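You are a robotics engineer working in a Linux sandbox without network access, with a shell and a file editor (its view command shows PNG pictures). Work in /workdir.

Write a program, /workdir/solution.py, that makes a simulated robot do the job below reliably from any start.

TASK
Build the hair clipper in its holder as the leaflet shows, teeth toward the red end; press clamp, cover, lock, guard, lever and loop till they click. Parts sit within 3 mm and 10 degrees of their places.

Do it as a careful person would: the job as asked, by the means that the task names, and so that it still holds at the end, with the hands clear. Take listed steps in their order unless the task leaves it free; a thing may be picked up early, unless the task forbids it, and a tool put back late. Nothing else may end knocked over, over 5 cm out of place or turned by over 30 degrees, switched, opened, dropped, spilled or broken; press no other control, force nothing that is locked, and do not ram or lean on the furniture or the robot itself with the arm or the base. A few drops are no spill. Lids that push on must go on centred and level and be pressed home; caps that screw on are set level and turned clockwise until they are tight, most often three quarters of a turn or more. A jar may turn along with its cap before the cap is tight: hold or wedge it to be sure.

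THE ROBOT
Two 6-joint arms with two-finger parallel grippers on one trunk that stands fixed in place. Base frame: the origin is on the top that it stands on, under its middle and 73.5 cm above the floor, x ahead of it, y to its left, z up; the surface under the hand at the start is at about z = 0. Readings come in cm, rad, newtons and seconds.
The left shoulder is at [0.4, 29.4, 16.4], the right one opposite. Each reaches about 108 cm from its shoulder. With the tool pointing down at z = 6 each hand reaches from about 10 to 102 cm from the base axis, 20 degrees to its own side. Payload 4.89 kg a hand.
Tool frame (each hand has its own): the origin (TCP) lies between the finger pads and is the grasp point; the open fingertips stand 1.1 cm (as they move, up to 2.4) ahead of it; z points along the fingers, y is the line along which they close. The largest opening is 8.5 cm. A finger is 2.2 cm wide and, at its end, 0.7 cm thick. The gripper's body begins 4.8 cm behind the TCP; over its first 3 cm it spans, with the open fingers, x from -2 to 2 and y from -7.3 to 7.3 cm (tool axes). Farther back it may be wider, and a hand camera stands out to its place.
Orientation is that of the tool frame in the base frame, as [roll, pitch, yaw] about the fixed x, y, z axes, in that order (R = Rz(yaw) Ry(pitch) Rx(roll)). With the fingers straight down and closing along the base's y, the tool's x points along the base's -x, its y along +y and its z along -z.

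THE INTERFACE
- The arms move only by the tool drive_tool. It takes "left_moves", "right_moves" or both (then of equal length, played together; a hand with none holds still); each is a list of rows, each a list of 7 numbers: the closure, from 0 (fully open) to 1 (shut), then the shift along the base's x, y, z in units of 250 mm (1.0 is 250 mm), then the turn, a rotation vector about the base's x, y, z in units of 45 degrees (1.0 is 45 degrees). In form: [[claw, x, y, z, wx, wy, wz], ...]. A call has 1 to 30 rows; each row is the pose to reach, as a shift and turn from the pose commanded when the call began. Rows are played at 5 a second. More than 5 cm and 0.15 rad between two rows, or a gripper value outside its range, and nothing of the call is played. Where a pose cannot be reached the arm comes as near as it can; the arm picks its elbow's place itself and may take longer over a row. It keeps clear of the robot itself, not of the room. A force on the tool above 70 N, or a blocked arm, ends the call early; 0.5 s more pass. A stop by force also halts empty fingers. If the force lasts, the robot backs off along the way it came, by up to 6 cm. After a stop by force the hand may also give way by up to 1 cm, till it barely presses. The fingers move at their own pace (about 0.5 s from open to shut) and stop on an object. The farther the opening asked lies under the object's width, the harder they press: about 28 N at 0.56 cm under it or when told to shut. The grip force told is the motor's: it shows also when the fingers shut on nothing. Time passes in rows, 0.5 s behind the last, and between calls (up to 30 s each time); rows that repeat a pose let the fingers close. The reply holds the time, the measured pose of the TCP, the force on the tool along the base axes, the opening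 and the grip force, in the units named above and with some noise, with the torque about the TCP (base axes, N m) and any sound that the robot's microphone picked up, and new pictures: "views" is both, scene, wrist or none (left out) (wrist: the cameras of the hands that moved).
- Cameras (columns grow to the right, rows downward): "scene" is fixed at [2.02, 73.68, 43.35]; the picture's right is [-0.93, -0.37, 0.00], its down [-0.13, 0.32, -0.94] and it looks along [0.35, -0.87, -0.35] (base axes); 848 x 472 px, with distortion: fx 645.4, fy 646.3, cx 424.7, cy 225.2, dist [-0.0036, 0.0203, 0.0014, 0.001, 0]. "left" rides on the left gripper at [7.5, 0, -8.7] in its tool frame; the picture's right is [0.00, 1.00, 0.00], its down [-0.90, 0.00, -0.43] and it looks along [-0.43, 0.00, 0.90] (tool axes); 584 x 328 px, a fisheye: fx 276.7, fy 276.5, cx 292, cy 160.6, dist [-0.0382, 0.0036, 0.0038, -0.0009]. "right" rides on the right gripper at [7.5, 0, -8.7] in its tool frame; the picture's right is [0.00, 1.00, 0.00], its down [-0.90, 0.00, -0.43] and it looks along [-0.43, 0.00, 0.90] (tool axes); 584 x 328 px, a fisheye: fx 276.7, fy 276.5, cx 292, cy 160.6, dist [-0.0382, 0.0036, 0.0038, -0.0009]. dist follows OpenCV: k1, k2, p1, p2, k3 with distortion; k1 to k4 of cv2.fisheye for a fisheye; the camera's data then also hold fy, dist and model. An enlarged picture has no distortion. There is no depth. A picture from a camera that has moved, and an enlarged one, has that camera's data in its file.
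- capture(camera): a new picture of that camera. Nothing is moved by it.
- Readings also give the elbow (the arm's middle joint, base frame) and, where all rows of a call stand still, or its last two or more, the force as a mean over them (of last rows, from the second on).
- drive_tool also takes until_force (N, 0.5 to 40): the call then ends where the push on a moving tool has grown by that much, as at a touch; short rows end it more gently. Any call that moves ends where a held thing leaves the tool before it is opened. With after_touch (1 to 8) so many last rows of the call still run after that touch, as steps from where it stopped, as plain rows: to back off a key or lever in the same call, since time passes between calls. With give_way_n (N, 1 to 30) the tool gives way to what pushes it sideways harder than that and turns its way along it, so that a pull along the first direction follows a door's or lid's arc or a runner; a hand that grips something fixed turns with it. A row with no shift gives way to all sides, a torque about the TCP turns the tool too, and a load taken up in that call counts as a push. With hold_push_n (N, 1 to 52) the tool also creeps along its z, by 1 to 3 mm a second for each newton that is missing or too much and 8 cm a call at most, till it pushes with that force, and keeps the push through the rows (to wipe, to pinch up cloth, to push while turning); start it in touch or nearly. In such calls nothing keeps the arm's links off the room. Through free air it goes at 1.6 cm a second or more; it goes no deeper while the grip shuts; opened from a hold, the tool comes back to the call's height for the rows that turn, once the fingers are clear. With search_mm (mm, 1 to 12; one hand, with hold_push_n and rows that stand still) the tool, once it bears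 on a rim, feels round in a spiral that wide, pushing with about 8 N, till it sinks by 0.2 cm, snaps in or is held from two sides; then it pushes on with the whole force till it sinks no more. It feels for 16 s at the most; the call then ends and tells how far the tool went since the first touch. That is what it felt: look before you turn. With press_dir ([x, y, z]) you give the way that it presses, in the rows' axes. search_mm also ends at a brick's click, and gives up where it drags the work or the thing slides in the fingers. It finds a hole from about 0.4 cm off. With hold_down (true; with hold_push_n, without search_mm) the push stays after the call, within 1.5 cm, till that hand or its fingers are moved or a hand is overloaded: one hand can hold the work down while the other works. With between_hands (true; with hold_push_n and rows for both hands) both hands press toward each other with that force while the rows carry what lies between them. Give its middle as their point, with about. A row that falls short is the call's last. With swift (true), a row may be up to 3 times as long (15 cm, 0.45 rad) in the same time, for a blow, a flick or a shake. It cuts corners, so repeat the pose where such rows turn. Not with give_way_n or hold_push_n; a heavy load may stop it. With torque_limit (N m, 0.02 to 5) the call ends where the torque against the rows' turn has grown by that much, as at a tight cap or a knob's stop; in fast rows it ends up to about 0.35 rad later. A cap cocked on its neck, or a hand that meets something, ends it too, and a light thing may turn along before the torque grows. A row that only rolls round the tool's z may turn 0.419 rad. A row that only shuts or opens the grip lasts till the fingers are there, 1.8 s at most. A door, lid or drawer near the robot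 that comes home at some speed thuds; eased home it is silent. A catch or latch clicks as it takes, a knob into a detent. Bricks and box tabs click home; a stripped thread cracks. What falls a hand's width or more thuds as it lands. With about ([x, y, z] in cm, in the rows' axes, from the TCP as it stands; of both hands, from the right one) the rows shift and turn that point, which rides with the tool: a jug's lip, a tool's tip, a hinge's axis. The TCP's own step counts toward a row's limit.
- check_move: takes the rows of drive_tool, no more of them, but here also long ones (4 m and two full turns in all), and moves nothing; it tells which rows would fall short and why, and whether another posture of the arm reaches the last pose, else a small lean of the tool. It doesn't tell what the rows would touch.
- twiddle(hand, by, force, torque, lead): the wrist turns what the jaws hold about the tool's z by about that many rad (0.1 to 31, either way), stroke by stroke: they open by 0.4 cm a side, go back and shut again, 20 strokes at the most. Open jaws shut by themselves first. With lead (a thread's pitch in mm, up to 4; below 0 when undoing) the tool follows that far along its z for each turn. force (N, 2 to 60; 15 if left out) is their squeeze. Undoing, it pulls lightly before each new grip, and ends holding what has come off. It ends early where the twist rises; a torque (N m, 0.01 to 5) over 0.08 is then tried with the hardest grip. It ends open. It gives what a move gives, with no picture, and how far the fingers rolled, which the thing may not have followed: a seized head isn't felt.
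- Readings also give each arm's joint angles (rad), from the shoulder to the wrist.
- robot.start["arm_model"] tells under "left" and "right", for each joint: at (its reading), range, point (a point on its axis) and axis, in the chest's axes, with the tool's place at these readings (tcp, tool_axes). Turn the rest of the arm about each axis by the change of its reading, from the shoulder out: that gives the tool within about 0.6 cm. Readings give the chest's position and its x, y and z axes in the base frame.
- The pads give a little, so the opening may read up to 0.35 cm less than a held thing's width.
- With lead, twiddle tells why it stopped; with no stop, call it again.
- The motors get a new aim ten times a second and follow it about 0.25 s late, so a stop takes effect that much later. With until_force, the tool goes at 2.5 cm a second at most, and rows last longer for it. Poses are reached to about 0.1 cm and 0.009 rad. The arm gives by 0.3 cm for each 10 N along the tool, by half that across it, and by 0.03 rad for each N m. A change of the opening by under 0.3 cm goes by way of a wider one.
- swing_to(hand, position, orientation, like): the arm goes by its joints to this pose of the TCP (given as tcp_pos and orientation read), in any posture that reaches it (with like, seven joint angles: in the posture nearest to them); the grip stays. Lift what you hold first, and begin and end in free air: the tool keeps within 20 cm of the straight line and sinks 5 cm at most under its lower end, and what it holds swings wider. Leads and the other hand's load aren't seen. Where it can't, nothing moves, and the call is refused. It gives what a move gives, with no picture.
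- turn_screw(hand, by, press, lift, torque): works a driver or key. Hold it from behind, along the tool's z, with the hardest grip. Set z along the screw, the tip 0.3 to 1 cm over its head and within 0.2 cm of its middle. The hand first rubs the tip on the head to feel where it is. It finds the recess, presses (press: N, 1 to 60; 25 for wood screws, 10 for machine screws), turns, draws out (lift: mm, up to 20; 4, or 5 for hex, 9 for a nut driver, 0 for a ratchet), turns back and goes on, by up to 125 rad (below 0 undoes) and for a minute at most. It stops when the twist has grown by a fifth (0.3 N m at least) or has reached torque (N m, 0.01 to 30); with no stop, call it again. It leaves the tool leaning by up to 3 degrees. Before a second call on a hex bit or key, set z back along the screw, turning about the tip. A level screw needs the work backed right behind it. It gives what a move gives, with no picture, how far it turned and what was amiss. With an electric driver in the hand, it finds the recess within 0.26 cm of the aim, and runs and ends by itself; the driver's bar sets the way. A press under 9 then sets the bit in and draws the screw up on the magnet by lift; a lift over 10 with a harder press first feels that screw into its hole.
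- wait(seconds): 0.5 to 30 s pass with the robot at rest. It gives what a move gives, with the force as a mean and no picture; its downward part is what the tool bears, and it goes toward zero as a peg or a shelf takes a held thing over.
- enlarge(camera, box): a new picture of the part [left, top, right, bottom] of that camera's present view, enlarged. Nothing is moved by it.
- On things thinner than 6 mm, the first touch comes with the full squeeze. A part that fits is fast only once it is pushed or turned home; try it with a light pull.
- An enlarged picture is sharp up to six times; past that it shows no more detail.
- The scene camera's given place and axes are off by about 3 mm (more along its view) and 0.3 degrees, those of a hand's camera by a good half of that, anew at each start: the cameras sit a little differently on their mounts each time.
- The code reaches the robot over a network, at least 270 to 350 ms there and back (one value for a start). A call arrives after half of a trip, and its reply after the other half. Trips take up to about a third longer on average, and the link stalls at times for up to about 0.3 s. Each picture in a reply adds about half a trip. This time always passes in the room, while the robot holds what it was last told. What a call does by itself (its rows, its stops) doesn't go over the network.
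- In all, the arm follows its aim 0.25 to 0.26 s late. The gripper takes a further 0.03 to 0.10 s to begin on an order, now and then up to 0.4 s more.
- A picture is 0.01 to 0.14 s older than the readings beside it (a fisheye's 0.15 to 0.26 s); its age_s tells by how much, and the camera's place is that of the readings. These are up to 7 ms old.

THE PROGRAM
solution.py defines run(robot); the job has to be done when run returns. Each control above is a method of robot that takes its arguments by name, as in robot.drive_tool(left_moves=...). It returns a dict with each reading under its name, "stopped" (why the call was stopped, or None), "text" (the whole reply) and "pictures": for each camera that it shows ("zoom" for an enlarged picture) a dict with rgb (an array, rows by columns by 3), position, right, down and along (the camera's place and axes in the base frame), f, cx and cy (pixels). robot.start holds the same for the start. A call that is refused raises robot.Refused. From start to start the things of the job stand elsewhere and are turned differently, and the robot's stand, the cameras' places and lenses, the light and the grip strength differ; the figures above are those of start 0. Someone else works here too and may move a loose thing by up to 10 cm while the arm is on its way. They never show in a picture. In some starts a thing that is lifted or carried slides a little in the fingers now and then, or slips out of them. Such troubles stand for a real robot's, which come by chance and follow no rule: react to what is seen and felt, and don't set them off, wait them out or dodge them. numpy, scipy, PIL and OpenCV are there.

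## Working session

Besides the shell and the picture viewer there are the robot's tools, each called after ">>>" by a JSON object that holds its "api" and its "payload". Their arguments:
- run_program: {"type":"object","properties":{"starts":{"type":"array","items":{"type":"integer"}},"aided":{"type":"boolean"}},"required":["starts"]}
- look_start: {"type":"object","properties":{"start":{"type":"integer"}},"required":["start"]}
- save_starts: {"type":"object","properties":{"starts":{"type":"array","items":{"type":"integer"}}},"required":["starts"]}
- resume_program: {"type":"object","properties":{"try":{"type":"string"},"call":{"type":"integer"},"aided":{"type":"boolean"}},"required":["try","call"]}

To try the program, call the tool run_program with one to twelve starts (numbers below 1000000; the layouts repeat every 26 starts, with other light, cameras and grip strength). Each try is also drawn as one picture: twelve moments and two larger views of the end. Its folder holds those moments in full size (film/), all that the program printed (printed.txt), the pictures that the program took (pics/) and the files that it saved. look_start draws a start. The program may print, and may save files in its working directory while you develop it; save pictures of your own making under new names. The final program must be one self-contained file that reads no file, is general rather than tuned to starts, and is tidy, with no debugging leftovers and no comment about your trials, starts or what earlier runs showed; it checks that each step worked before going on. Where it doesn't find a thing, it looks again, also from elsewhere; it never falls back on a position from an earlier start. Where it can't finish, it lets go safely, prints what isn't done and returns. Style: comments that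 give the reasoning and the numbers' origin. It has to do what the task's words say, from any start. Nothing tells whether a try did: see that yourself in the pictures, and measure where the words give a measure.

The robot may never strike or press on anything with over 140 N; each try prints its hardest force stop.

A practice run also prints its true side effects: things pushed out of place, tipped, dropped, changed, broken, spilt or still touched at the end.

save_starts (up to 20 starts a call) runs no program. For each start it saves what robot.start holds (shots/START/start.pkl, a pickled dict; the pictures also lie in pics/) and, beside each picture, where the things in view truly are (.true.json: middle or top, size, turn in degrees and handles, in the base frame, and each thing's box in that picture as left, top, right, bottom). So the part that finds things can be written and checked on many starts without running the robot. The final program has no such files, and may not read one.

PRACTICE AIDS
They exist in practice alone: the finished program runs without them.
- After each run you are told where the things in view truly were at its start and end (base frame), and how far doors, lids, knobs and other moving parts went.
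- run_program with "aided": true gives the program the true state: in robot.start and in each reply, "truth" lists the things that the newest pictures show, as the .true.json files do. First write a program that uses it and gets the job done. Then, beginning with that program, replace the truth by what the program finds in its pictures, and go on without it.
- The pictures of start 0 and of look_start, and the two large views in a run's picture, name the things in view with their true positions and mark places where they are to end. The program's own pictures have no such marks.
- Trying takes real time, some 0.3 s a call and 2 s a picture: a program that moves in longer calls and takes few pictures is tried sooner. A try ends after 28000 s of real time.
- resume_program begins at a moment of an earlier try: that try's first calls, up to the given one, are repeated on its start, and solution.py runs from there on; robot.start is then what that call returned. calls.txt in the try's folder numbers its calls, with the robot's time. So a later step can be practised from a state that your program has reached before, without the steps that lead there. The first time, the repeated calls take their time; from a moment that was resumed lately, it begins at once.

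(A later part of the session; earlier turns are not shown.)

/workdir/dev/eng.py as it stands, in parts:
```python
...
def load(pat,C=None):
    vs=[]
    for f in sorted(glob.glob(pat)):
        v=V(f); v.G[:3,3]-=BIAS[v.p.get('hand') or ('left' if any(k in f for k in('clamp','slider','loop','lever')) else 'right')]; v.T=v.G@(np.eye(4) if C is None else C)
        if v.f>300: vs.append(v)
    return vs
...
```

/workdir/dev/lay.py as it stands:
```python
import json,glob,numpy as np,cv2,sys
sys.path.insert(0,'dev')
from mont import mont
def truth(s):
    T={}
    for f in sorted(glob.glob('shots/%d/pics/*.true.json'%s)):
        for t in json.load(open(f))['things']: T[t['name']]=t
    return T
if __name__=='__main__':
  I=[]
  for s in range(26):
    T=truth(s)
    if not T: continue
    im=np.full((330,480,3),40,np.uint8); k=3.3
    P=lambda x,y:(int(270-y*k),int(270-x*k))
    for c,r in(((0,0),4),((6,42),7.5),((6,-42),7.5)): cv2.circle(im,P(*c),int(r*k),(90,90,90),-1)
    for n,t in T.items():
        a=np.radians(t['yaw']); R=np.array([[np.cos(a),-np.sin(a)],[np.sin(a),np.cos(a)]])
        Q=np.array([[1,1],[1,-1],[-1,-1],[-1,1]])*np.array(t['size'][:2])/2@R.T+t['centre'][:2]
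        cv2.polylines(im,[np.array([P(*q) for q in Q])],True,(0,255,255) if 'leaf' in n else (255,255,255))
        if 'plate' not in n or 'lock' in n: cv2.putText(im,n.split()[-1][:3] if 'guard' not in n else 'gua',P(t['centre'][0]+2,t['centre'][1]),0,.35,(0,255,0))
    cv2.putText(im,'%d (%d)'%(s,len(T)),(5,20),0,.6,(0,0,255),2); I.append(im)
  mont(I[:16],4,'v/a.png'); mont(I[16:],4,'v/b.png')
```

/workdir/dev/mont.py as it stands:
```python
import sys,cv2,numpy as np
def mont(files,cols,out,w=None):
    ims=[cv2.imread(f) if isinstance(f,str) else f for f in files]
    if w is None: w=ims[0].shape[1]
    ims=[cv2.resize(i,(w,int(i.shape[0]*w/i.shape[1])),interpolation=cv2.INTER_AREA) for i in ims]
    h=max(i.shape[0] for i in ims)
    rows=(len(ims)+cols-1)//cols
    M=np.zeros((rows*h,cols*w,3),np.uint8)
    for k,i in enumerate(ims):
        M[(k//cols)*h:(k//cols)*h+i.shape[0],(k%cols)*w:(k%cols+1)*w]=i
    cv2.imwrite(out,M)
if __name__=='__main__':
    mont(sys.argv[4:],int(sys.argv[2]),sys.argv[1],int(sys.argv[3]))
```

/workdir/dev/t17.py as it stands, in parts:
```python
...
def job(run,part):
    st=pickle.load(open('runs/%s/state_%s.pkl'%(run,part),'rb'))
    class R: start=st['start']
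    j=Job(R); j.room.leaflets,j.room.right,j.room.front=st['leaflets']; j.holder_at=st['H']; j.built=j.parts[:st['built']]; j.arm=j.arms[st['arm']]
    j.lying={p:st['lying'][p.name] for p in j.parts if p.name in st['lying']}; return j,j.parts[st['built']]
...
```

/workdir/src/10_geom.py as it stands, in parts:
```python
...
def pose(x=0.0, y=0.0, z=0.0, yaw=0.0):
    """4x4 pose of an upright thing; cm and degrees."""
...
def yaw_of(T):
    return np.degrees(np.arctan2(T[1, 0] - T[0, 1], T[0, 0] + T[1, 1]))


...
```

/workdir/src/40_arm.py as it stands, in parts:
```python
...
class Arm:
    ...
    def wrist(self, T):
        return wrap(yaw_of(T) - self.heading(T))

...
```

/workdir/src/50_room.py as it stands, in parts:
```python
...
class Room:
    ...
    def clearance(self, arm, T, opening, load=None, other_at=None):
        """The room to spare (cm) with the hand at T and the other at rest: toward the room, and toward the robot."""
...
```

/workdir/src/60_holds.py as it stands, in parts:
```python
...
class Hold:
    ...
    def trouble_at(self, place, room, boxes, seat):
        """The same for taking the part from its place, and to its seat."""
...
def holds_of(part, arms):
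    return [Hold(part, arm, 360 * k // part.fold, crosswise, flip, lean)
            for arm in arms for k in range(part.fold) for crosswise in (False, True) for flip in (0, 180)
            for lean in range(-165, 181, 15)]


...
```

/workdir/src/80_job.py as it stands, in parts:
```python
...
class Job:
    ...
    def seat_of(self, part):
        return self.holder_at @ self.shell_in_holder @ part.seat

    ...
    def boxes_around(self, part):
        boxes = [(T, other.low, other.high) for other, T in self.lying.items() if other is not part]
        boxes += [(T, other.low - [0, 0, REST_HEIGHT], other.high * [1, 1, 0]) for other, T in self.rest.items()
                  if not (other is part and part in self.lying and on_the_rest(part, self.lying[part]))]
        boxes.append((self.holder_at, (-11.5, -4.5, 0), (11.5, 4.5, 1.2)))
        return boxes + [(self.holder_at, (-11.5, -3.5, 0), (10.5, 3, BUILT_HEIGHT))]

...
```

```bash
cd /workdir && dev/lg 025_start18 loop 220 | head -40; echo; dev/lg 025_start5 steel 200 | head -40
```

```text
== loop t 657 call 313 cpu 101
 recognise True q [0.68 0.68 0.68] at [17.4, 42.0, 0.5] err [-0. -0.] -0 tilt 0 est 0
 [674 317] left hand out of reach, approached as far as the arm can: row 7 (row 7: the arm would meet the robot's body; short by 1.2 cm and 0.07 rad) [-0.2, -0.6, 0.4] 4.2
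 STOPPED at [19.4 43.2 5.8] goals [[18.8, 42.8, 4.8]] the left hand did not get where it should: None
 recognise True q [0.73 0.72 0.54] at [17.4, 42.0, 0.5] err [-0.1 0.1] 0 tilt 0 est 0
 [699 323] right hand out of reach, approached as far as the arm can: row 3 (row 3: the arm would meet the robot's body; short by 0.5 cm and 0.0 rad) [-0.1, -1.3, 0.5] 3.18
 STOPPED at [18.8 39.4 6.2] goals [[18.4, 40.2, 4.9]] the right hand did not get where it should: None
 recognise True q [0.75 0.75 0.75] at [17.4, 42.0, 0.5] err [ 0. -0.] -0 tilt 0 est 0
 [715 327] right hand out of reach, approached as far as the arm can: row 4 (row 4: the arm would meet the robot's body; short by 0.4 cm and 0.0 rad) [0.6, 0.6, 0.0] 3.21
 [717 330] right hand out of reach, approached as far as the arm can: row 1 (row 1: the arm would meet the robot's body; short by 0.9 cm and 0.0 rad) [-0.2, 0.9, -0.4] 3.21
 STOPPED at [18.8 39.4 4.5] goals [[18.4, 40.2, 3.7]] the right hand did not get where it should: None
 recognise True q [0.75 0.75 0.75] at [17.4, 42.0, 0.5] err [0. 0.] -0 tilt 0 est 0
 [734 334] left hand out of reach, approached as far as the arm can: row 4 (row 4: the arm would meet the robot's body; short by 0.5 cm and 0.035 rad) [0.8, -0.1, -0.7] 3.2
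 [736 337] left hand out of reach, approached as far as the arm can: row 1 (row 1: the arm would meet the robot's body; short by 0.9 cm and 0.0 rad) [0.7, 0.4, -0.3] 3.2
 STOPPED at [18.9 39.2 4.6] goals [[18.4, 40.2, 3.7]] the left hand did not get where it should: None
 recognise True q [0.72 0.72 0.72] at [17.4, 42.0, 0.5] err [ 0. -0.] -0 tilt 0 est 0
 [751 343] left hand out of reach, approached as far as the arm can: row 1 (row 1: the arm would meet the robot's body; short by 0.9 cm and 0.0 rad) [0.0, -0.3, -0.1] 3.21
 [752 344] left hand out of reach, approached as far as the arm can: row 1 (row 1: the arm would meet the robot's body; short by 0.7 cm and 0.0 rad) [-0.5, -0.2, -0.2] 3.21
 [753 345] left hand out of reach, approached as far as the arm can: row 1 (row 1: the arm would meet the robot's body; short by 0.7 cm and 0.0 rad) [0.2, -0.7, 0.3] 3.21
 [754 346] left hand out of reach, approached as far as the arm can: row 1 (row 1: the arm would meet the robot's body; short by 0.7 cm and 0.0 rad) [-0.9, 0.0, -0.9] 3.21
 [755 347] left hand out of reach, approached as far as the arm can: row 1 (row 1: the arm would meet the robot's body; short by 0.7 cm and 0.0 rad) [-0.1, 0.4, -0.2] 3.21
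 [756 348] left hand out of reach, approached as far as the arm can: row 1 (row 1: the arm would meet the robot's body; short by 0.7 cm and 0.0 rad) [0.2, 0.2, -1.2] 3.21
 [757 349] left hand out of reach, approached as far as the arm can: row 1 (row 1: the arm would meet the robot's body; short by 0.7 cm and 0.0 rad) [-0.3, 0.5, 0.7] 3.21
 [758 350] left hand out of reach, approached as far as the arm can: row 1 (row 1: the arm would meet the robot's body; short by 0.7 cm and 0.0 rad) [-0.1, -0.8, -0.6] 3.21
 [759 351] left hand out of reach, approached as far as the arm can: row 1 (row 1: the arm would meet the robot's body; short by 0.8 cm and 0.0 rad) [0.8, 0.4, 0.3] 3.21
 [762 352] TOUCH [0.2, -0.3, 0.1] 3.21
 grasp ('left', False, 180, 60) w 1.74 [-0.094 0.031 0.079 -0.002 0.007 0.002] 26
 [768 357] left hand out of reach, approached as far as the arm can: row 2 (row 2: the arm would meet the robot's body; short by 1.3 cm and 0.0 rad) the held thing left the tool [0.0, 0.2, 0.4] 1.22
 STOPPED at [18.4 39.9 3. ] goals [[16.8, 42.9, 10.7], [18.2, 27.9, 10.7], [18.2, 27.9, 4.2]] a part slipped out of the left hand
 [770 358] left hand out of reach, approached as far as the arm can: row 1 (row 1: the arm would meet the robot's body; short by 1.0 cm and 0.0 rad) [2.2, 0.5, -0.6] 8.5
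 [771 359] stops so far: 1, the hardest at 70 N the force on the tool passed its limit at 70 N (the readings are from after the stop) [0.2, -0.7, 0.6] 8.5
 STOPPED at [18.5 39.8 1.5] goals [[18.4, 39.9, 47.2], [14.2, 44.1, 47.5], [14.2, 44.1, 34.0]] stop); the commanded pose is now the measured one
 search at [16.5, 43.8, 0.5] err [ 0. -0.1] -0 tilt 0 est 0
 [774 361] left hand out of reach, approached as far as the arm can: row 5 (row 5: the arm would meet the robot's body; short by 0.6 cm and 0.07 rad) stops so far: 1, the hardest at 70 N [0.1, -0.2, -1.0] 6.0
 [779 362] left hand out of reach, approached as far as the arm can: row 17 (row 17: the arm would meet the robot's body; short by 0.4 cm and 0.087 rad) stops so far: 1, the hardest at 70 N [0.4, -0.1, -0.2] 6.0
 [780 363] left hand out of reach, approached as far as the arm can: row 1 (row 1: the arm would meet the robot's body; short by 0.6 cm and 0.122 rad) stops so far: 1, the hardest at 70 N [-0.1, 0.9, 0.3] 6.0
 STOPPED at [16.3 47. 2.6] goals [[26.2, 25.8, 10.7], [30.0, 24.0, 11.0], [22.3, 45.6, 11.2], [22.3, 45.6, 11.1]] the left hand did not get where it should: None
 [781 364] left hand out of reach, approached as far as the arm can: row 1 (row 1: the arm would meet the robot's body; short by 1.0 cm and 0.0 rad) stops so far: 1, the hardest at 70 N [0.0, -0.1, 0.4] 6.0
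 STOPPED at [16.3 47. 2.6] goals [[16.3, 47.0, 11.7], [26.5, 46.9, 10.7], [26.5, 46.9, 7.0]] the left hand did not get where it should: None
 [788 365] stops so far: 1, the hardest at 70 N [0.1, -0.7, -0.9] 6.0

== steel plate t 570 call 268 cpu 99
 recognise True q [0.85 0.84 0.84] at [42.1, -12.2, 1.6] err [0.1 0.1] -0 tilt 0 est 0
 grasp ('left', True, 0, 0) w 4.23 [ 0.065 -0.004 0.104 0.002 -0.003 -0.002] 169
 [593 281] the held thing left the tool [0.8, 0.0, 0.7] 3.45
 STOPPED at [ 41.6 -16.7 11. ] goals [[42.2, -12.1, 11.0], [41.1, -21.0, 11.0], [41.1, -21.0, 4.2]] a part slipped out of the left hand
 search at [42.1, -11.9, 1.6] err [0.4 0.6] -0 tilt 0 est 180
 [604 284] left hand out of reach, approached as far as the arm can: row 29 (row 29: the arm would meet the robot's body; short by 0.6 cm and 0.087 rad) [-0.6, 0.4, -0.7] 7.18
 recognise True q [1. 0.99 0.99] at [42.1, -11.9, 1.6] err [1. 0.7] -0 tilt 0 est 180
 grasp ('left', True, 0, -120) w 5.42 False False
 recognise True q [0.99 0.99 0.99] at [42.1, -11.9, 1.6] err [1.1 0.2] 180 tilt 0 est 180
 grasp ('right', True, 180, -120) w 5.44 False False
 recognise True q [1. 1. 1.] at [42.1, -11.9, 1.6] err [0.9 0.7] -0 tilt 0 est 180
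 recognise True q [1. 0.99 0.99] at [42.1, -11.9, 1.6] err [1.1 0.6] -0 tilt 0 est 180
 grasp ('right', True, 0, -120) w 5.41 False False
 recognise True q [0.99 0.99 0.99] at [42.4, -11.9, 1.6] err [ 1.8 -0.5] 180 tilt 0 est 180
 recognise True q [1. 1. 0.99] at [42.4, -11.9, 1.6] err [0.9 0.4] 179 tilt 0 est 180
 grasp ('left', True, 180, -120) w 5.39 False False
 recognise True q [0.99 0.99 0.99] at [42.4, -11.9, 1.6] err [ 1.7 -0.3] 180 tilt 0 est 180
 STOPPED at [ 43.4 -12.3 4.1] goals [[43.1, -12.3, 3.1]] the left hand did not get where it should: None
 recognise True q [0.99 0.99 0.99] at [42.6, -12.1, 1.6] err [-0. 0.] 0 tilt 0 est 0
 grasp ('right', True, 0, 0) w 4.21 [ 0.091 -0.013 0.104 0. -0.002 -0.004] 170
 [788 342] TOUCH [-0.8, 0.6, -0.6] 4.21
 moved aside [ 35. -15. 2.2] lean 0
 recognise True q [0.99 0.99 0.99] at [35.0, -15.0, 0.2] err [-0.5 -0.3] 90 tilt 0 est 180
 grasp ('right', False, 0, 150) w 5.78 False False
 recognise True q [0.9 0.9 0.9] at [35.0, -15.0, 0.2] err [-0. 0.1] 0 tilt 0 est 0
 grasp ('right', False, 0, 0) w 4.57 [-0.06 -0.01 0.124 -0. 0.002 -0.004] 150
 [834 362] the held thing left the tool [0.6, 0.1, 0.4] 3.74
 STOPPED at [ 33.8 -11.8 11.2] goals [[34.9, -14.7, 11.0], [30.0, -1.0, 11.0], [30.0, -1.0, 10.2]] a part slipped out of the right hand
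 search at [35.0, -14.7, 0.2] err [ 0.1 -0.4] -180 tilt 0 est 180
 recognise True q [0.99 0.99 0.99] at [35.0, -14.7, 0.2] err [0.2 0.6] 0 tilt 0 est 180
 grasp ('right', False, 180, 150) w 5.86 False False
 recognise True q [1. 1. 1.] at [35.0, -14.7, 0.2] err [ 0.3 -0.3] -180 tilt 0 est 180
 grasp ('right', True, 0, 150) w 4.2 [-0.053 0.004 0.15 -0.003 0.002 -0.011] 37
 moved aside [ 36.8 -19.5 3.1] lean 60
 recognise False q [0.24 0.24 0.24] truth [35.0, -18.0, 2.3] yaw -128.0 tilt 90
 search at [35.0, -18.0, 2.3] err [-34.5 12.7] -52 tilt 90 est 180
 [965 408] left hand out of reach, approached as far as the arm can: row 16 (row 16: the arm would meet the other arm; short by 0.7 cm and 0.017 rad) [-0.3, -0.4, 0.4] 7.21
 recognise True q [0.51 0.51 0.51] at [35.0, -18.0, 2.3] err [-34.9 15.5] -47 tilt 90 est 180
 truth in seat [16.55 4.89 -3.59] yaw -38 tilt 90 [0.0, 4.6]
```

```bash
cd /workdir && cat dev/t17.py | head -40; cat dev/lib.py; cat dev/fake.py | head -60; ls runs/025_start5/*steel*jpg runs/025_start23/*battery*jpg runs/025_start18/*loop*jpg
```

```text
from fake import *
def job(run,part):
    st=pickle.load(open('runs/%s/state_%s.pkl'%(run,part),'rb'))
    class R: start=st['start']
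    j=Job(R); j.room.leaflets,j.room.right,j.room.front=st['leaflets']; j.holder_at=st['H']; j.built=j.parts[:st['built']]; j.arm=j.arms[st['arm']]
    j.lying={p:st['lying'][p.name] for p in j.parts if p.name in st['lying']}; return j,j.parts[st['built']]
if __name__=='__main__':
  for run,name in(('019_start11','guard'),('019_start8','loop'),('019_start5','steel-plate'),('019_start12','lock')):
    j,p=job(run,name); T=j.lying[p]; v=loadv(sorted(glob.glob('runs/%s/0*_sight.pkl'%run))[7]); r=v.d['truth'].get('ribbed rest')
    print(run,T[:3,3].round(1),round(yaw_of(T)),'bases',[a.base for a in j.arms],'leaf',[(L[:2,3].round(),round(yaw_of(L))) for L in j.room.leaflets],'rest',r and(r['centre'],r['yaw']))
    out=[]
    for h in holds_of(p,j.arms):
        s=[j.room.clearance(h.arm,h.hand(T)@pose(z=z),h.width+1.2) for z in(0,5,10)]; out.append((round(min(s),1),h.key,np.round(s,1).tolist()))
    for o in sorted(out,key=lambda o:-o[0])[:3]+[o for o in out if not o[1][1] and not o[1][3]]: print('   ',o[1:])
import glob,pickle,json,sys,time,os
sys.path.insert(0,'/workdir/dev')
from mont import mont
for _f in sorted(glob.glob('/workdir/src/*.py')): exec(compile(open(_f).read(),_f,'exec'))
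np.set_printoptions(precision=3,suppress=True,linewidth=200)
def draw(v,items,scale=1,hiders=(),col=(255,0,255),im=None):
    if im is None: im=cv2.resize(v.rgb[...,::-1],None,fx=scale,fy=scale,interpolation=cv2.INTER_CUBIC)
    for m,T in items:
        _,uv,_=v.edges_of(m,T,hiders)
        for p in uv[v.inside(uv)]: cv2.circle(im,tuple(np.round(((p+.5)*scale-.5)*16).astype(int).tolist()),14,col,-1,cv2.LINE_AA,4)
    return im
def label(im,t,y=20):
    cv2.putText(im,t,(4,y),0,.6,(0,0,0),4); cv2.putText(im,t,(4,y),0,.6,(0,255,255),1); return im
def loadv(f):
    d=pickle.load(open(f,'rb')); d['rgb']=cv2.imdecode(d['png'],1); v=View(d,d['camera'],[(hand_shape(d['width']),d['hand'])] if 'hand' in d else []); v.d=d; v.name=f; return v
from lib import *
from lay import truth
class Fake:
    def __init__(s,n=0): s.start=pickle.load(open('/workdir/shots/%d/start.pkl'%n,'rb'))
NAMES={'shell':'open clipper shell','slider':'switch slider','board':'circuit board','motor':'clipper motor','battery':'battery pack','clamp':'motor clamp','cover':'clipper cover','block':'drive block','gold plate':'gold comb plate','steel plate':'steel comb plate','lock':'plate lock','guard':'grey guard comb','lever':'taper lever','loop':'hanging loop'}
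def tp(t,part): return pose(*t['centre'][:2],t['foot_top_z'][0],t['yaw'])@pose(-part.shape.middle[0],-part.shape.middle[1])
runs/025_start18/084_loop_recognise.jpg
runs/025_start18/085_loop_recognise.jpg
runs/025_start18/086_loop_recognise.jpg
runs/025_start18/087_loop_grasp.jpg
runs/025_start18/088_loop_recognise.jpg
runs/025_start18/089_loop_grasp.jpg
runs/025_start18/090_loop_recognise.jpg
runs/025_start18/091_loop_grasp.jpg
runs/025_start18/092_loop_grasp.jpg
runs/025_start18/093_loop_sight.jpg
runs/025_start18/094_loop_recognise.jpg
runs/025_start18/095_loop_grasp.jpg
runs/025_start18/096_loop_grasp.jpg
runs/025_start23/039_battery_recognise.jpg
runs/025_start23/040_battery_grasp.jpg
runs/025_start23/041_battery_grasp.jpg
runs/025_start23/042_battery_sight.jpg
runs/025_start23/043_battery_recognise.jpg
runs/025_start23/044_battery_grasp.jpg
runs/025_start23/045_battery_grasp.jpg
runs/025_start23/046_battery_recognise.jpg
runs/025_start23/047_battery_grasp.jpg
runs/025_start23/048_battery_grasp.jpg
runs/025_start23/049_battery_sight.jpg
runs/025_start23/050_battery_sight.jpg
runs/025_start23/051_battery_sight.jpg
runs/025_start23/052_battery_sight.jpg
runs/025_start23/053_battery_sight.jpg
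runs/025_start23/054_battery_sight.jpg
runs/025_start23/055_battery_sight.jpg
runs/025_start23/056_battery_sight.jpg
runs/025_start23/057_battery_sight.jpg
runs/025_start23/058_battery_recognise.jpg
runs/025_start23/059_battery_grasp.jpg
runs/025_start23/060_battery_grasp.jpg
runs/025_start23/061_battery_recognise.jpg
runs/025_start23/062_battery_sight.jpg
runs/025_start23/063_battery_recognise.jpg
runs/025_start23/064_battery_grasp.jpg
runs/025_start23/065_battery_recognise.jpg
runs/025_start5/067_steel-plate_recognise.jpg
runs/025_start5/068_steel-plate_grasp.jpg
runs/025_start5/069_steel-plate_grasp.jpg
runs/025_start5/070_steel-plate_sight.jpg
runs/025_start5/071_steel-plate_recognise.jpg
runs/025_start5/072_steel-plate_grasp.jpg
runs/025_start5/073_steel-plate_recognise.jpg
runs/025_start5/074_steel-plate_grasp.jpg
runs/025_start5/075_steel-plate_recognise.jpg
runs/025_start5/076_steel-plate_recognise.jpg
runs/025_start5/077_steel-plate_grasp.jpg
runs/025_start5/078_steel-plate_recognise.jpg
runs/025_start5/079_steel-plate_recognise.jpg
runs/025_start5/080_steel-plate_grasp.jpg
runs/025_start5/081_steel-plate_recognise.jpg
runs/025_start5/082_steel-plate_grasp.jpg
runs/025_start5/083_steel-plate_recognise.jpg
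runs/025_start5/084_steel-plate_grasp.jpg
runs/025_start5/085_steel-plate_grasp.jpg
runs/025_start5/086_steel-plate_recognise.jpg
runs/025_start5/087_steel-plate_grasp.jpg
runs/025_start5/088_steel-plate_recognise.jpg
runs/025_start5/089_steel-plate_grasp.jpg
runs/025_start5/090_steel-plate_grasp.jpg
runs/025_start5/091_steel-plate_sight.jpg
runs/025_start5/092_steel-plate_recognise.jpg
runs/025_start5/093_steel-plate_grasp.jpg
runs/025_start5/094_steel-plate_recognise.jpg
runs/025_start5/095_steel-plate_grasp.jpg
runs/025_start5/096_steel-plate_grasp.jpg
runs/025_start5/097_steel-plate_recognise.jpg
runs/025_start5/098_steel-plate_sight.jpg
runs/025_start5/099_steel-plate_sight.jpg
runs/025_start5/100_steel-plate_sight.jpg
runs/025_start5/101_steel-plate_sight.jpg
runs/025_start5/102_steel-plate_sight.jpg
runs/025_start5/103_steel-plate_sight.jpg
runs/025_start5/104_steel-plate_sight.jpg
runs/025_start5/105_steel-plate_sight.jpg
runs/025_start5/106_steel-plate_sight.jpg
runs/025_start5/107_steel-plate_recognise.jpg
```

View /workdir/runs/025_start23/film.png

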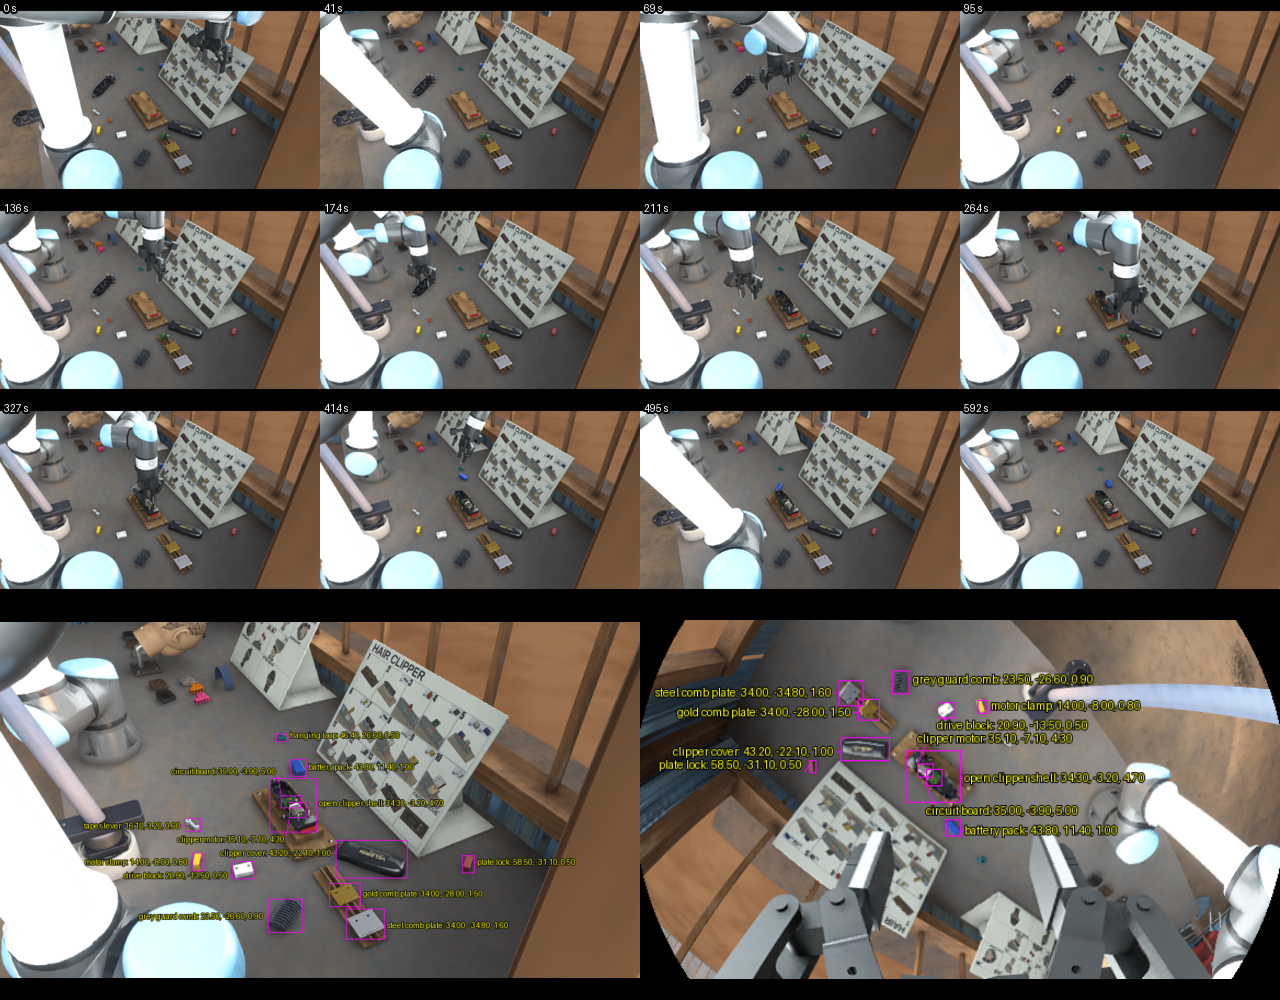

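```bash
cd /workdir && R=runs/025_start5; python3 dev/mont.py v/a.png 4 400 $R/067*jpg $R/070*jpg $R/071*jpg $R/072*jpg $R/083*jpg $R/086*jpg $R/088*jpg $R/092*jpg; cat src/20_models.py
```

```text
# ---------------------------------------------------------------- the things
# All sizes were measured on the things themselves, in enlarged pictures from several sides.

# Half of the line where shell and cover meet, outside and inside, and half of the head; (x, y).
RIM = np.array([(-7.06, 0), (-7.01, .91), (-6.77, 1.42), (-6.23, 1.77), (-5.51, 2.0), (-4.5, 2.11), (-3, 2.24),
                (-1.5, 2.27), (0, 2.27), (1, 2.26), (2, 2.18), (3.5, 2.1), (4.5, 2.15), (5.2, 2.2), (5.71, 2.13),
                (5.89, 1.85), (5.87, 0)])
RIM_INSIDE = np.array([(-6.74, 0), (-6.72, .81), (-6.53, 1.22), (-6.08, 1.5), (-5.46, 1.7), (-4.5, 1.8), (-3, 1.93),
                       (-1.5, 1.97), (0, 1.97), (1, 1.96), (2, 1.88), (3.5, 1.79), (4.5, 1.85), (5.2, 1.88),
                       (5.51, 1.76), (5.64, 1.3), (5.66, 0)])
HEAD = np.array([(5.85, 1.62), (5.96, 2.03), (6.38, 2.23), (7, 2.25), (7.71, 2.21), (8.26, 2.09), (8.59, 1.69),
                 (8.64, 1.0)])
# The shell's ribs as (x0, x1, y0, y1, top); one with y0 > 0 has a twin on the other side.
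RIBS = [(-6.34, -6.1, -.7, .7, 1.0), (-3.74, -2.15, 1.35, 1.59, 1.0), (-1.2, -.95, -.8, .8, 1.2),
        (-.29, 0, -.5, .5, .71), (.36, 1.05, .65, .84, .71), (1.3, 1.59, -.5, .5, .71), (2.04, 2.29, -.79, .79, .91),
        (2.95, 4.54, 1.24, 1.65, 1.0), (5.2, 5.44, .7, 1.3, .91), (-5.04, -4.65, 1.56, 1.72, 2.0),
        (5.15, 5.54, 1.66, 1.82, 2.0)]


def mirrored(half):
    return np.vstack([half * [1, -1], half[::-1]])


def holder_shape():
    s = Shape(0.3)
    s.box(-11.48, 11.48, -4.48, 4.48, 0, 1.175, 0.09)
    s.box(-9.18, 8.36, -2.97, 2.97, 1.1, 2.975, 0.09, edges="top side")
    s.box(7.48, 8.28, -1.57, 1.57, 2.9, 3.86, 0.04, edges="top side")
    s.box(-9.08, -8.38, -1.15, 1.15, 2.9, 3.64, 0.04, edges="top side")
    for side in (1, -1):
        for x in (5.6, -2.8):
            s.box(x - 0.67, x + 0.67, side * 2.36, side * 2.95, 2.9, 3.87, 0.04, edges="top side")
        for x in (10.4, -10.4):
            s.rod(x, side * 3.3, 0.4, 1.15, 1.35, 0.02, edges="top")
    return s.finish()


def shell_shape():
    s = Shape(0.15)
    for side in (1, -1):
        outer, inner = RIM * [1, side], RIM_INSIDE * [1, side]
        for line in (outer, inner):
            s.mark(np.c_[line, np.full(len(line), 1.61)], closed=False)
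        corners = [0, 1, 3, 5, 8, 11, 13, 15, 16]
        for i, j in zip(corners, corners[1:]):
            s.prism(np.array([outer[i], inner[i], inner[j], outer[j]])[::side], 0.1, 1.57, edges="")
        s.rod(-0.15, side * 1.15, 0.275, 0.4, 1.47, 0.02, edges="top side")
        s.rod(-0.15, side * 1.15, 0.148, 1.47, 2.04, 0.1, creases=False, edges="top side")
        s.rod(7.05, side * 1.1, 0.195, 1.6, 3.49, 0.18, creases=False, edges="top side")
    s.prism(mirrored(HEAD), 0.1, 1.61, 0.05, smooth=True, edges="top")
    s.box(-6.5, 6, -1.8, 1.8, 0, 0.3, edges="")
    for x0, x1, y0, y1, top in RIBS:
        for side in (1, -1)[:1 + (y0 > 0)]:
            s.box(x0, x1, side * y0, side * y1, 0.35, top, 0.04, edges="top")
    for x0, x1, y0, y1 in ((-8.63, -6.9, -0.67, 0.67), (3.78, 5.12, -3.68, -2.0)):     # the tabs for loop and lever
        s.box(x0, x1, y0, y1, 0.82, 1.21, 0.1, creases=False)
        s.mark([(x0 + 0.1, y0 + 0.1, 1.21), (x1 - 0.1, y0 + 0.1, 1.21), (x1 - 0.1, y1 - 0.1, 1.21),
                (x0 + 0.1, y1 - 0.1, 1.21)])
    s.spacing = 0.06    # their pins are what matters
    for x, y in ((-8.0, 0), (4.45, -3.05)):
        s.rod(x, y, 0.195, 1.21, 1.94, 0.18, creases=False, edges="top side")
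    return s.finish()


def cover_shape():
    s = Shape(0.15)
    rim = mirrored(RIM[1:-1])
    levels = [(0, 1, 0, 0), (.97, .98, .02, .02), (1.36, .955, .19, .22), (1.69, .87, .53, .46), (1.96, .4, 1.0, .75)]
    s.loft([np.c_[np.interp(rim[:, 0], [-7.2, -4.5, 4.5, 6.1], [tail - 7.2, 0.3 * tail - 4.5, 4.5, 6.1 - front]),
                  rim[:, 1] * width, np.full(len(rim), z)] for z, width, tail, front in levels])
    # Its outline is dark on dark, so the label and the straight strokes of the maker's name count too.
    marks = [[(-3.75, -.9), (2.25, -.9), (2.25, .9), (-3.75, .9)],
             [(-3.27, .69), (-2.99, -.11), (-2.8, -.11), (-2.52, .69), (-2.69, .69), (-2.9, .04), (-3.09, .69)]]
    marks += [[(x, -.11), (x + .17, -.11), (x + .17, .69), (x, .69)] for x in (-2.45, -1.68, -.98, -.15, .7, 1.0, 1.54)]
    marks += [[(x, y), (x + .45, y), (x + .45, y + .14), (x, y + .14)]
              for x, y in ((-2.28, -.11), (-2.28, .23), (-2.28, .55), (-1.51, -.11))]
    for outline in marks:
        s.mark(np.c_[outline, np.full(len(outline), 1.99)])
    s.prism(mirrored(np.array([(-6.85, .85), (-6.1, 1.6), (-4.5, 1.95), (5.7, 1.95)])), 0.05, 1.3, edges="")
    s.box(-6.1, 5.3, -1.5, 1.5, 1.3, 1.75, edges="")
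    return s.finish()


def slider_shape():
    s = Shape(0.07)
    s.box(-0.6, 0.6, -0.6, 0.6, 0, 1.0, 0.1)
    s.rod(0, 0, 0.3, 0.95, 1.82, 0.15, edges="top side")
    return s.finish()


def board_shape():
    s = Shape(0.1)
    s.box(-1.3, 1.3, -1.6, 1.6, 0, 0.16, 0.01, edges="top")
    s.hole(0, 0, 0.38, 0.16)
    for side in (1, -1):
        s.hole(-0.8, side * 1.15, 0.206, 0.16)
    s.box(0.51, 1.24, -1.08, 0.29, 0.16, 1.06, 0.02)
    s.rod(0.885, 0.9, 0.3, 0.16, 0.97, 0.03, edges="top side")
    for x, y in ((-0.95, 0), (-0.95, 0.4), (-0.95, -0.4), (-0.05, 1.02), (-0.05, -1.02)):
        s.box(x - 0.15, x + 0.15, y - 0.08, y + 0.08, 0.16, 0.22, edges="top", solid=False)
    return s.finish()


def motor_shape():
    s = Shape(0.1)
    section = mirrored(np.array([(0, .79), (.44, 1.12), (.9, 1.19), (1.36, 1.12), (1.8, .79)]))
    s.prism(section, -0.91, 1.39, 0.02, smooth=True, frame=ALONG_X)
    s.prism(section, -1.39, -0.91, 0.02, smooth=True, frame=ALONG_X, edges="side foot")
    s.rod(0.88, 0, 0.4, 1.49, 1.79, 0.02, frame=ALONG_X)
    return s.finish()


def battery_shape():
    s = Shape(0.12)
    s.box(-2.39, 2.39, -1.3, 1.3, 0, 1.9, 0.45, creases=False)
    s.box(1.8, 2.4, -0.74, 0.74, 0.5, 1.92, 0.05)
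    return s.finish()


def clamp_shape():
    s = Shape(0.1)
    s.box(-0.6, 0.6, -1.575, 1.575, 1.28, 1.62, 0.09)
    for side in (1, -1):
        s.box(-0.6, 0.6, side * 1.26, side * 1.575, 0, 1.35, 0.09, edges="side foot")
    return s.finish()


def pinned_shape(x0, x1, half_width, height, teeth=0.0):
    """The block and the two plates: a slab with a hole for each of the head's pins."""
    s = Shape(0.1)
    s.box(x0, x1, -half_width, half_width, 0, height, 0.02, edges="top" if teeth else "top side foot")
    for side in (1, -1):
        s.hole(0, side * 1.1, 0.255, height)
    if teeth:
        s.box(x1, x1 + teeth, 0.05 - half_width, half_width - 0.05, 0, height - 0.08, edges="")
    return s.finish()


def lock_shape():
    s = Shape(0.1)
    s.box(-0.7, 0.7, -1.7, 1.7, 0, 0.98, 0.1)
    for side in (1, -1):    # the seam between its two halves
        s.mark([(side * 0.69, -1.6, 0.5), (side * 0.69, 1.6, 0.5)], (side, 0, 0), closed=False)
        s.mark([(-0.6, side * 1.69, 0.5), (0.6, side * 1.69, 0.5)], (0, side, 0), closed=False)
    return s.finish()


def guard_shape():
    s = Shape(0.1)
    s.box(-1.79, -0.49, -2.64, 2.64, 0.8, 1.1, 0.06, edges="top side")
    for side in (1, -1):
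        s.box(-1.79, 0.2, side * 2.32, side * 2.64, 0, 1.0, 0.06, edges="side foot")
    s.spacing = 0.45    # else the many long edges of the fins outvote the few that run across
    ridge = [(1.72, 0.61), (0.92, 1.68), (-0.48, 1.71), (-1.65, 1.2)]
    for y in 0.51 * np.arange(-5, 6):
        s.prism(ridge + [(-1.65, 0.9), (1.1, 0.1)], y - 0.08, y + 0.08, frame=ALONG_Y, edges="")
        for (x0, z0), (x1, z1) in zip(ridge, ridge[1:]):
            s.mark([(x0, y - 0.08, z0), (x1, y - 0.08, z1), (x1, y + 0.08, z1), (x0, y + 0.08, z0)],
                   unit(np.array([z1 - z0, 0, x0 - x1])))
    return s.finish()


def lever_shape():
    s = Shape(0.1)
    s.rod(0, 0, 0.596, 0, 0.86, 0.09)
    s.hole(0, 0, 0.235, 0.86)
    s.box(-3.3, -0.4, -0.39, 0.195, 0, 0.84, 0.1)
    s.box(-3.4, -2.71, -0.77, 0.2, 0, 1.05, 0.15)
    return s.finish()


def loop_shape():
    s = Shape(0.1)
    for x, outside, inside in ((0, 0.585, 0.234), (-1.435, 0.99, 0.64)):
        s.rod(x, 0, outside, 0, 0.89, 0.08)
        s.hole(x, 0, inside, 0.89)
    return s.finish()
```

View /workdir/v/a.png

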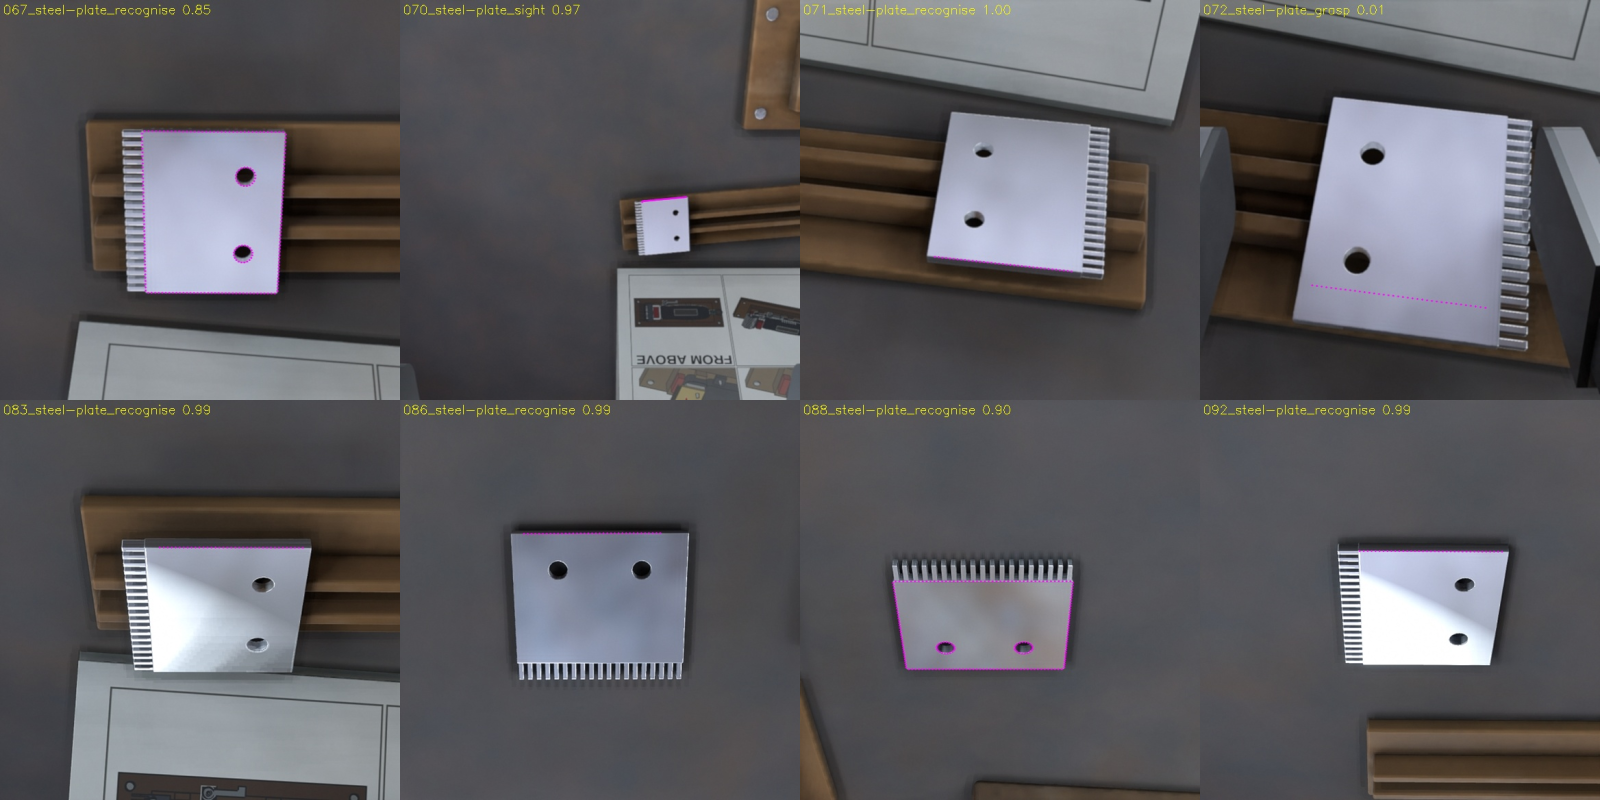

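```bash
cd /workdir && cat > dev/t40.py <<'E'
from t17 import *
j,p=job('025_start18','loop'); T=j.lying[p]; print(T[:3,3],yaw_of(T),[a.base for a in j.arms],[(L[:2,3].round(),round(yaw_of(L))) for L in j.room.leaflets],'front',j.room.front)
boxes=j.boxes_around(p); seat=j.seat_of(p)
rows=[]
for h in holds_of(p,j.arms):
    if abs(h.key[3])>60: continue
    hand=h.hand(T); s=np.min([j.room.clearance(h.arm,hand@pose(z=z),h.width+1.2) for z in(0,5,10)],axis=0)
    rows.append((h.cost+h.trouble_at(T,j.room,boxes,seat),h.key,s.round(1),hand[:3,3].round(1),round(h.arm.wrist(hand))))
for r in sorted(rows,key=lambda r:r[0])[:14]: print(r)
print()
for r in rows:
    if r[1][3]==0: print(r)
E
python3 dev/t40.py; sed -n 315,320p runs/025_start18/calls.txt | cut -c1-400; ls runs/025_start18 | grep -v -E 'jpg|pkl'
```

```text
[16.733 42.981  0.   ] 118.90565943629332 [array([ 6., 42.]), array([  6., -42.])] [(array([56.,  2.]), -91), (array([61., 77.]), -90)] front 66.36019511759413
(np.float64(29.92645045195967), ('left', True, 0, -30), array([1.8, 0.5]), array([18.1, 42.7,  2.5]), 116)
(np.float64(32.834007011117556), ('left', False, 180, 45), array([2.9, 0.1]), array([18.2, 40.4,  2.4]), -144)
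(np.float64(32.834007011117556), ('right', False, 180, 45), array([2.5, 0.1]), array([18.2, 40.4,  2.4]), -133)
(np.float64(35.56477929696859), ('left', True, 180, 60), array([0.7, 0.8]), array([18.8, 43. ,  2. ]), -66)
(np.float64(35.632448276342814), ('left', False, 180, 60), array([0.7, 0.2]), array([18.3, 40.1,  2. ]), -142)
(np.float64(35.632448276342814), ('right', False, 180, 60), array([0.7, 0.2]), array([18.3, 40.1,  2. ]), -133)
(np.float64(55.25837774600897), ('right', False, 0, -30), array([ 1.9, -0.1]), array([17.9, 40.8,  2.5]), 46)
(np.float64(55.33532466799481), ('right', False, 0, -15), array([ 2.5, -1.7]), array([17.7, 41.2,  2.5]), 46)
(np.float64(56.35405501618968), ('right', False, 180, 15), array([ 2.5, -2.2]), array([17.7, 41.2,  2.5]), -134)
(np.float64(57.703945351226054), ('right', False, 180, 30), array([ 2.5, -1.4]), array([17.9, 40.8,  2.5]), -134)
(np.float64(62.35831056373699), ('left', True, 180, 45), array([ 2.9, -1.7]), array([18.5, 42.9,  2.3]), -65)
(np.float64(inf), ('left', False, 0, -60), array([-5.1,  0.2]), array([18.3, 40.1,  2. ]), 38)
(np.float64(inf), ('left', False, 0, -45), array([-1.5,  0.1]), array([18.2, 40.4,  2.4]), 36)
(np.float64(inf), ('left', False, 0, -30), array([-10., -10.]), array([17.9, 40.8,  2.5]), 35)

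(inf, ('left', False, 0, 0), array([-10. , -10.8]), array([17.4, 41.7,  2.6]), 30)
(inf, ('left', False, 180, 0), array([-10. , -10.8]), array([17.4, 41.7,  2.6]), -150)
(np.float64(inf), ('left', True, 0, 0), array([-10. , -10.7]), array([17.2, 42.2,  2.5]), 118)
(np.float64(inf), ('left', True, 180, 0), array([-10. , -10.7]), array([17.2, 42.2,  2.5]), -62)
(inf, ('right', False, 0, 0), array([ 2.5, -3.6]), array([17.4, 41.7,  2.6]), 46)
(inf, ('right', False, 180, 0), array([ 2.5, -3.6]), array([17.4, 41.7,  2.6]), -134)
(np.float64(inf), ('right', True, 0, 0), array([ 2.5, -3.9]), array([17.2, 42.2,  2.5]), 136)
(np.float64(inf), ('right', True, 180, 0), array([ 2.5, -6.8]), array([17.2, 42.2,  2.5]), -44)
315 668.8 s drive_tool
316 669.1 s enlarge
317 673.8 s drive_tool
318 680.8 s drive_tool
319 684.9 s drive_tool
320 692.3 s drive_tool
calls.txt
film
film.png
log.txt
pics
printed.txt
solution.py
```

```bash
cd /workdir && python3 - <<'E'
import pickle,numpy as np
s=pickle.load(open('shots/0/start.pkl','rb'))
np.set_printoptions(precision=2,suppress=True)
for a in('left','right'):
    m=s['arm_model'][a]
    for k,v in m.items(): print(a,k,np.array(v))
E
ls dev; ls runs
```

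```text
left at [0.41 0.27 0.   1.37 1.64 1.57 0.41]
left range [[-2.97  2.97]
 [-1.66  1.95]
 [ 0.    0.  ]
 [ 0.03  2.86]
 [-1.15  4.76]
 [-2.97  2.97]
 [-3.05  3.05]]
left point [[ 6.   42.    0.  ]
 [ 0.45 29.37  0.  ]
 [ 0.45 29.37  0.  ]
 [15.98 36.85 41.  ]
 [51.78 21.12 38.22]
 [46.67  9.49 38.22]
 [55.83  5.47 28.22]]
left axis [[ 0.    0.   -1.  ]
 [ 0.4   0.92  0.  ]
 [ 0.    0.    0.  ]
 [ 0.4   0.92  0.  ]
 [-0.4  -0.92  0.  ]
 [ 0.92 -0.4   0.  ]
 [ 0.    0.    1.  ]]
left slides [False False False False False False False]
left tcp [55.83  5.47 14.01]
left tool_axes [[-1. -0.  0.]
 [-0.  1. -0.]
 [-0. -0. -1.]]
right at [-0.08 -0.03  0.    1.78  1.75  1.57 -0.08]
right range [[-2.97  2.97]
 [-1.66  1.95]
 [ 0.    0.  ]
 [ 0.03  2.86]
 [-1.15  4.76]
 [-2.97  2.97]
 [-3.05  3.05]]
right point [[  6.   -42.     0.  ]
 [  7.06 -28.24   0.  ]
 [  7.06 -28.24   0.  ]
 [  4.64 -41.19  42.48]
 [ 43.13 -44.16  35.68]
 [ 44.11 -31.5   35.68]
 [ 54.08 -32.27  25.68]]
right axis [[ 0.    0.    1.  ]
 [ 0.08  1.    0.  ]
 [ 0.    0.    0.  ]
 [ 0.08  1.    0.  ]
 [-0.08 -1.    0.  ]
 [-1.    0.08  0.  ]
 [ 0.    0.   -1.  ]]
right slides [False False False False False False False]
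right tcp [ 54.08 -32.27  11.47]
right tool_axes [[-1. -0.  0.]
 [-0.  1.  0.]
 [ 0.  0. -1.]]
aid.py
base0.py
col1.py
cover.par
eng.py
eng_old.py
exp1.py
exp2.py
exp3.py
exp4.py
exp5.py
fake.py
fit2.py
fit3.py
fit_cover.py
fit_guard.py
fit_holder.py
fit_parts.py
fit_shell.py
guard.par
holder.par
holder2.par
hooks.py
job1.py
lay.py
lg
lib.py
mont.py
odd.py
parts.par
plot.py
q.txt
rest_shape.txt
save.py
shell.par
shell2.par
sightings.pkl
src_019
t1.py
t10.py
t11.py
t12.py
t13.py
t14.py
t15.py
t16.py
t17.py
t18.py
t19.py
t2.py
t20.py
t21.py
t22.py
t23.py
t24.py
t25.py
t26.py
t27.py
t28.py
t29.py
t3.py
t30.py
t31.py
t32.py
t33.py
t34.py
t35.py
t36.py
t37.py
t38.py
t4.py
t40.py
t5.py
t6.py
t7.py
t8.py
t9.py
tab.py
002_start1
004_start0
005_start0
006_start0
007_start0
008_start0
009_start0
010_start0
011_start0
012_start0
013_start0
014_start0
015_start0
016_start27
016_start28
016_start30
016_start31
016_start33
016_start36
016_start39
016_start40
016_start44
016_start49
016_start50
016_start51
017_start1
017_start2
017_start3
017_start4
018_start1
019_start10
019_start11
019_start12
019_start13
019_start14
019_start15
019_start16
019_start5
019_start6
019_start7
019_start8
019_start9
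020_start0
021_start5
022_start5
023_start17
023_start18
023_start19
023_start20
024_start17
025_start17
025_start18
025_start22
025_start23
025_start24
025_start25
025_start5
025_start6
```

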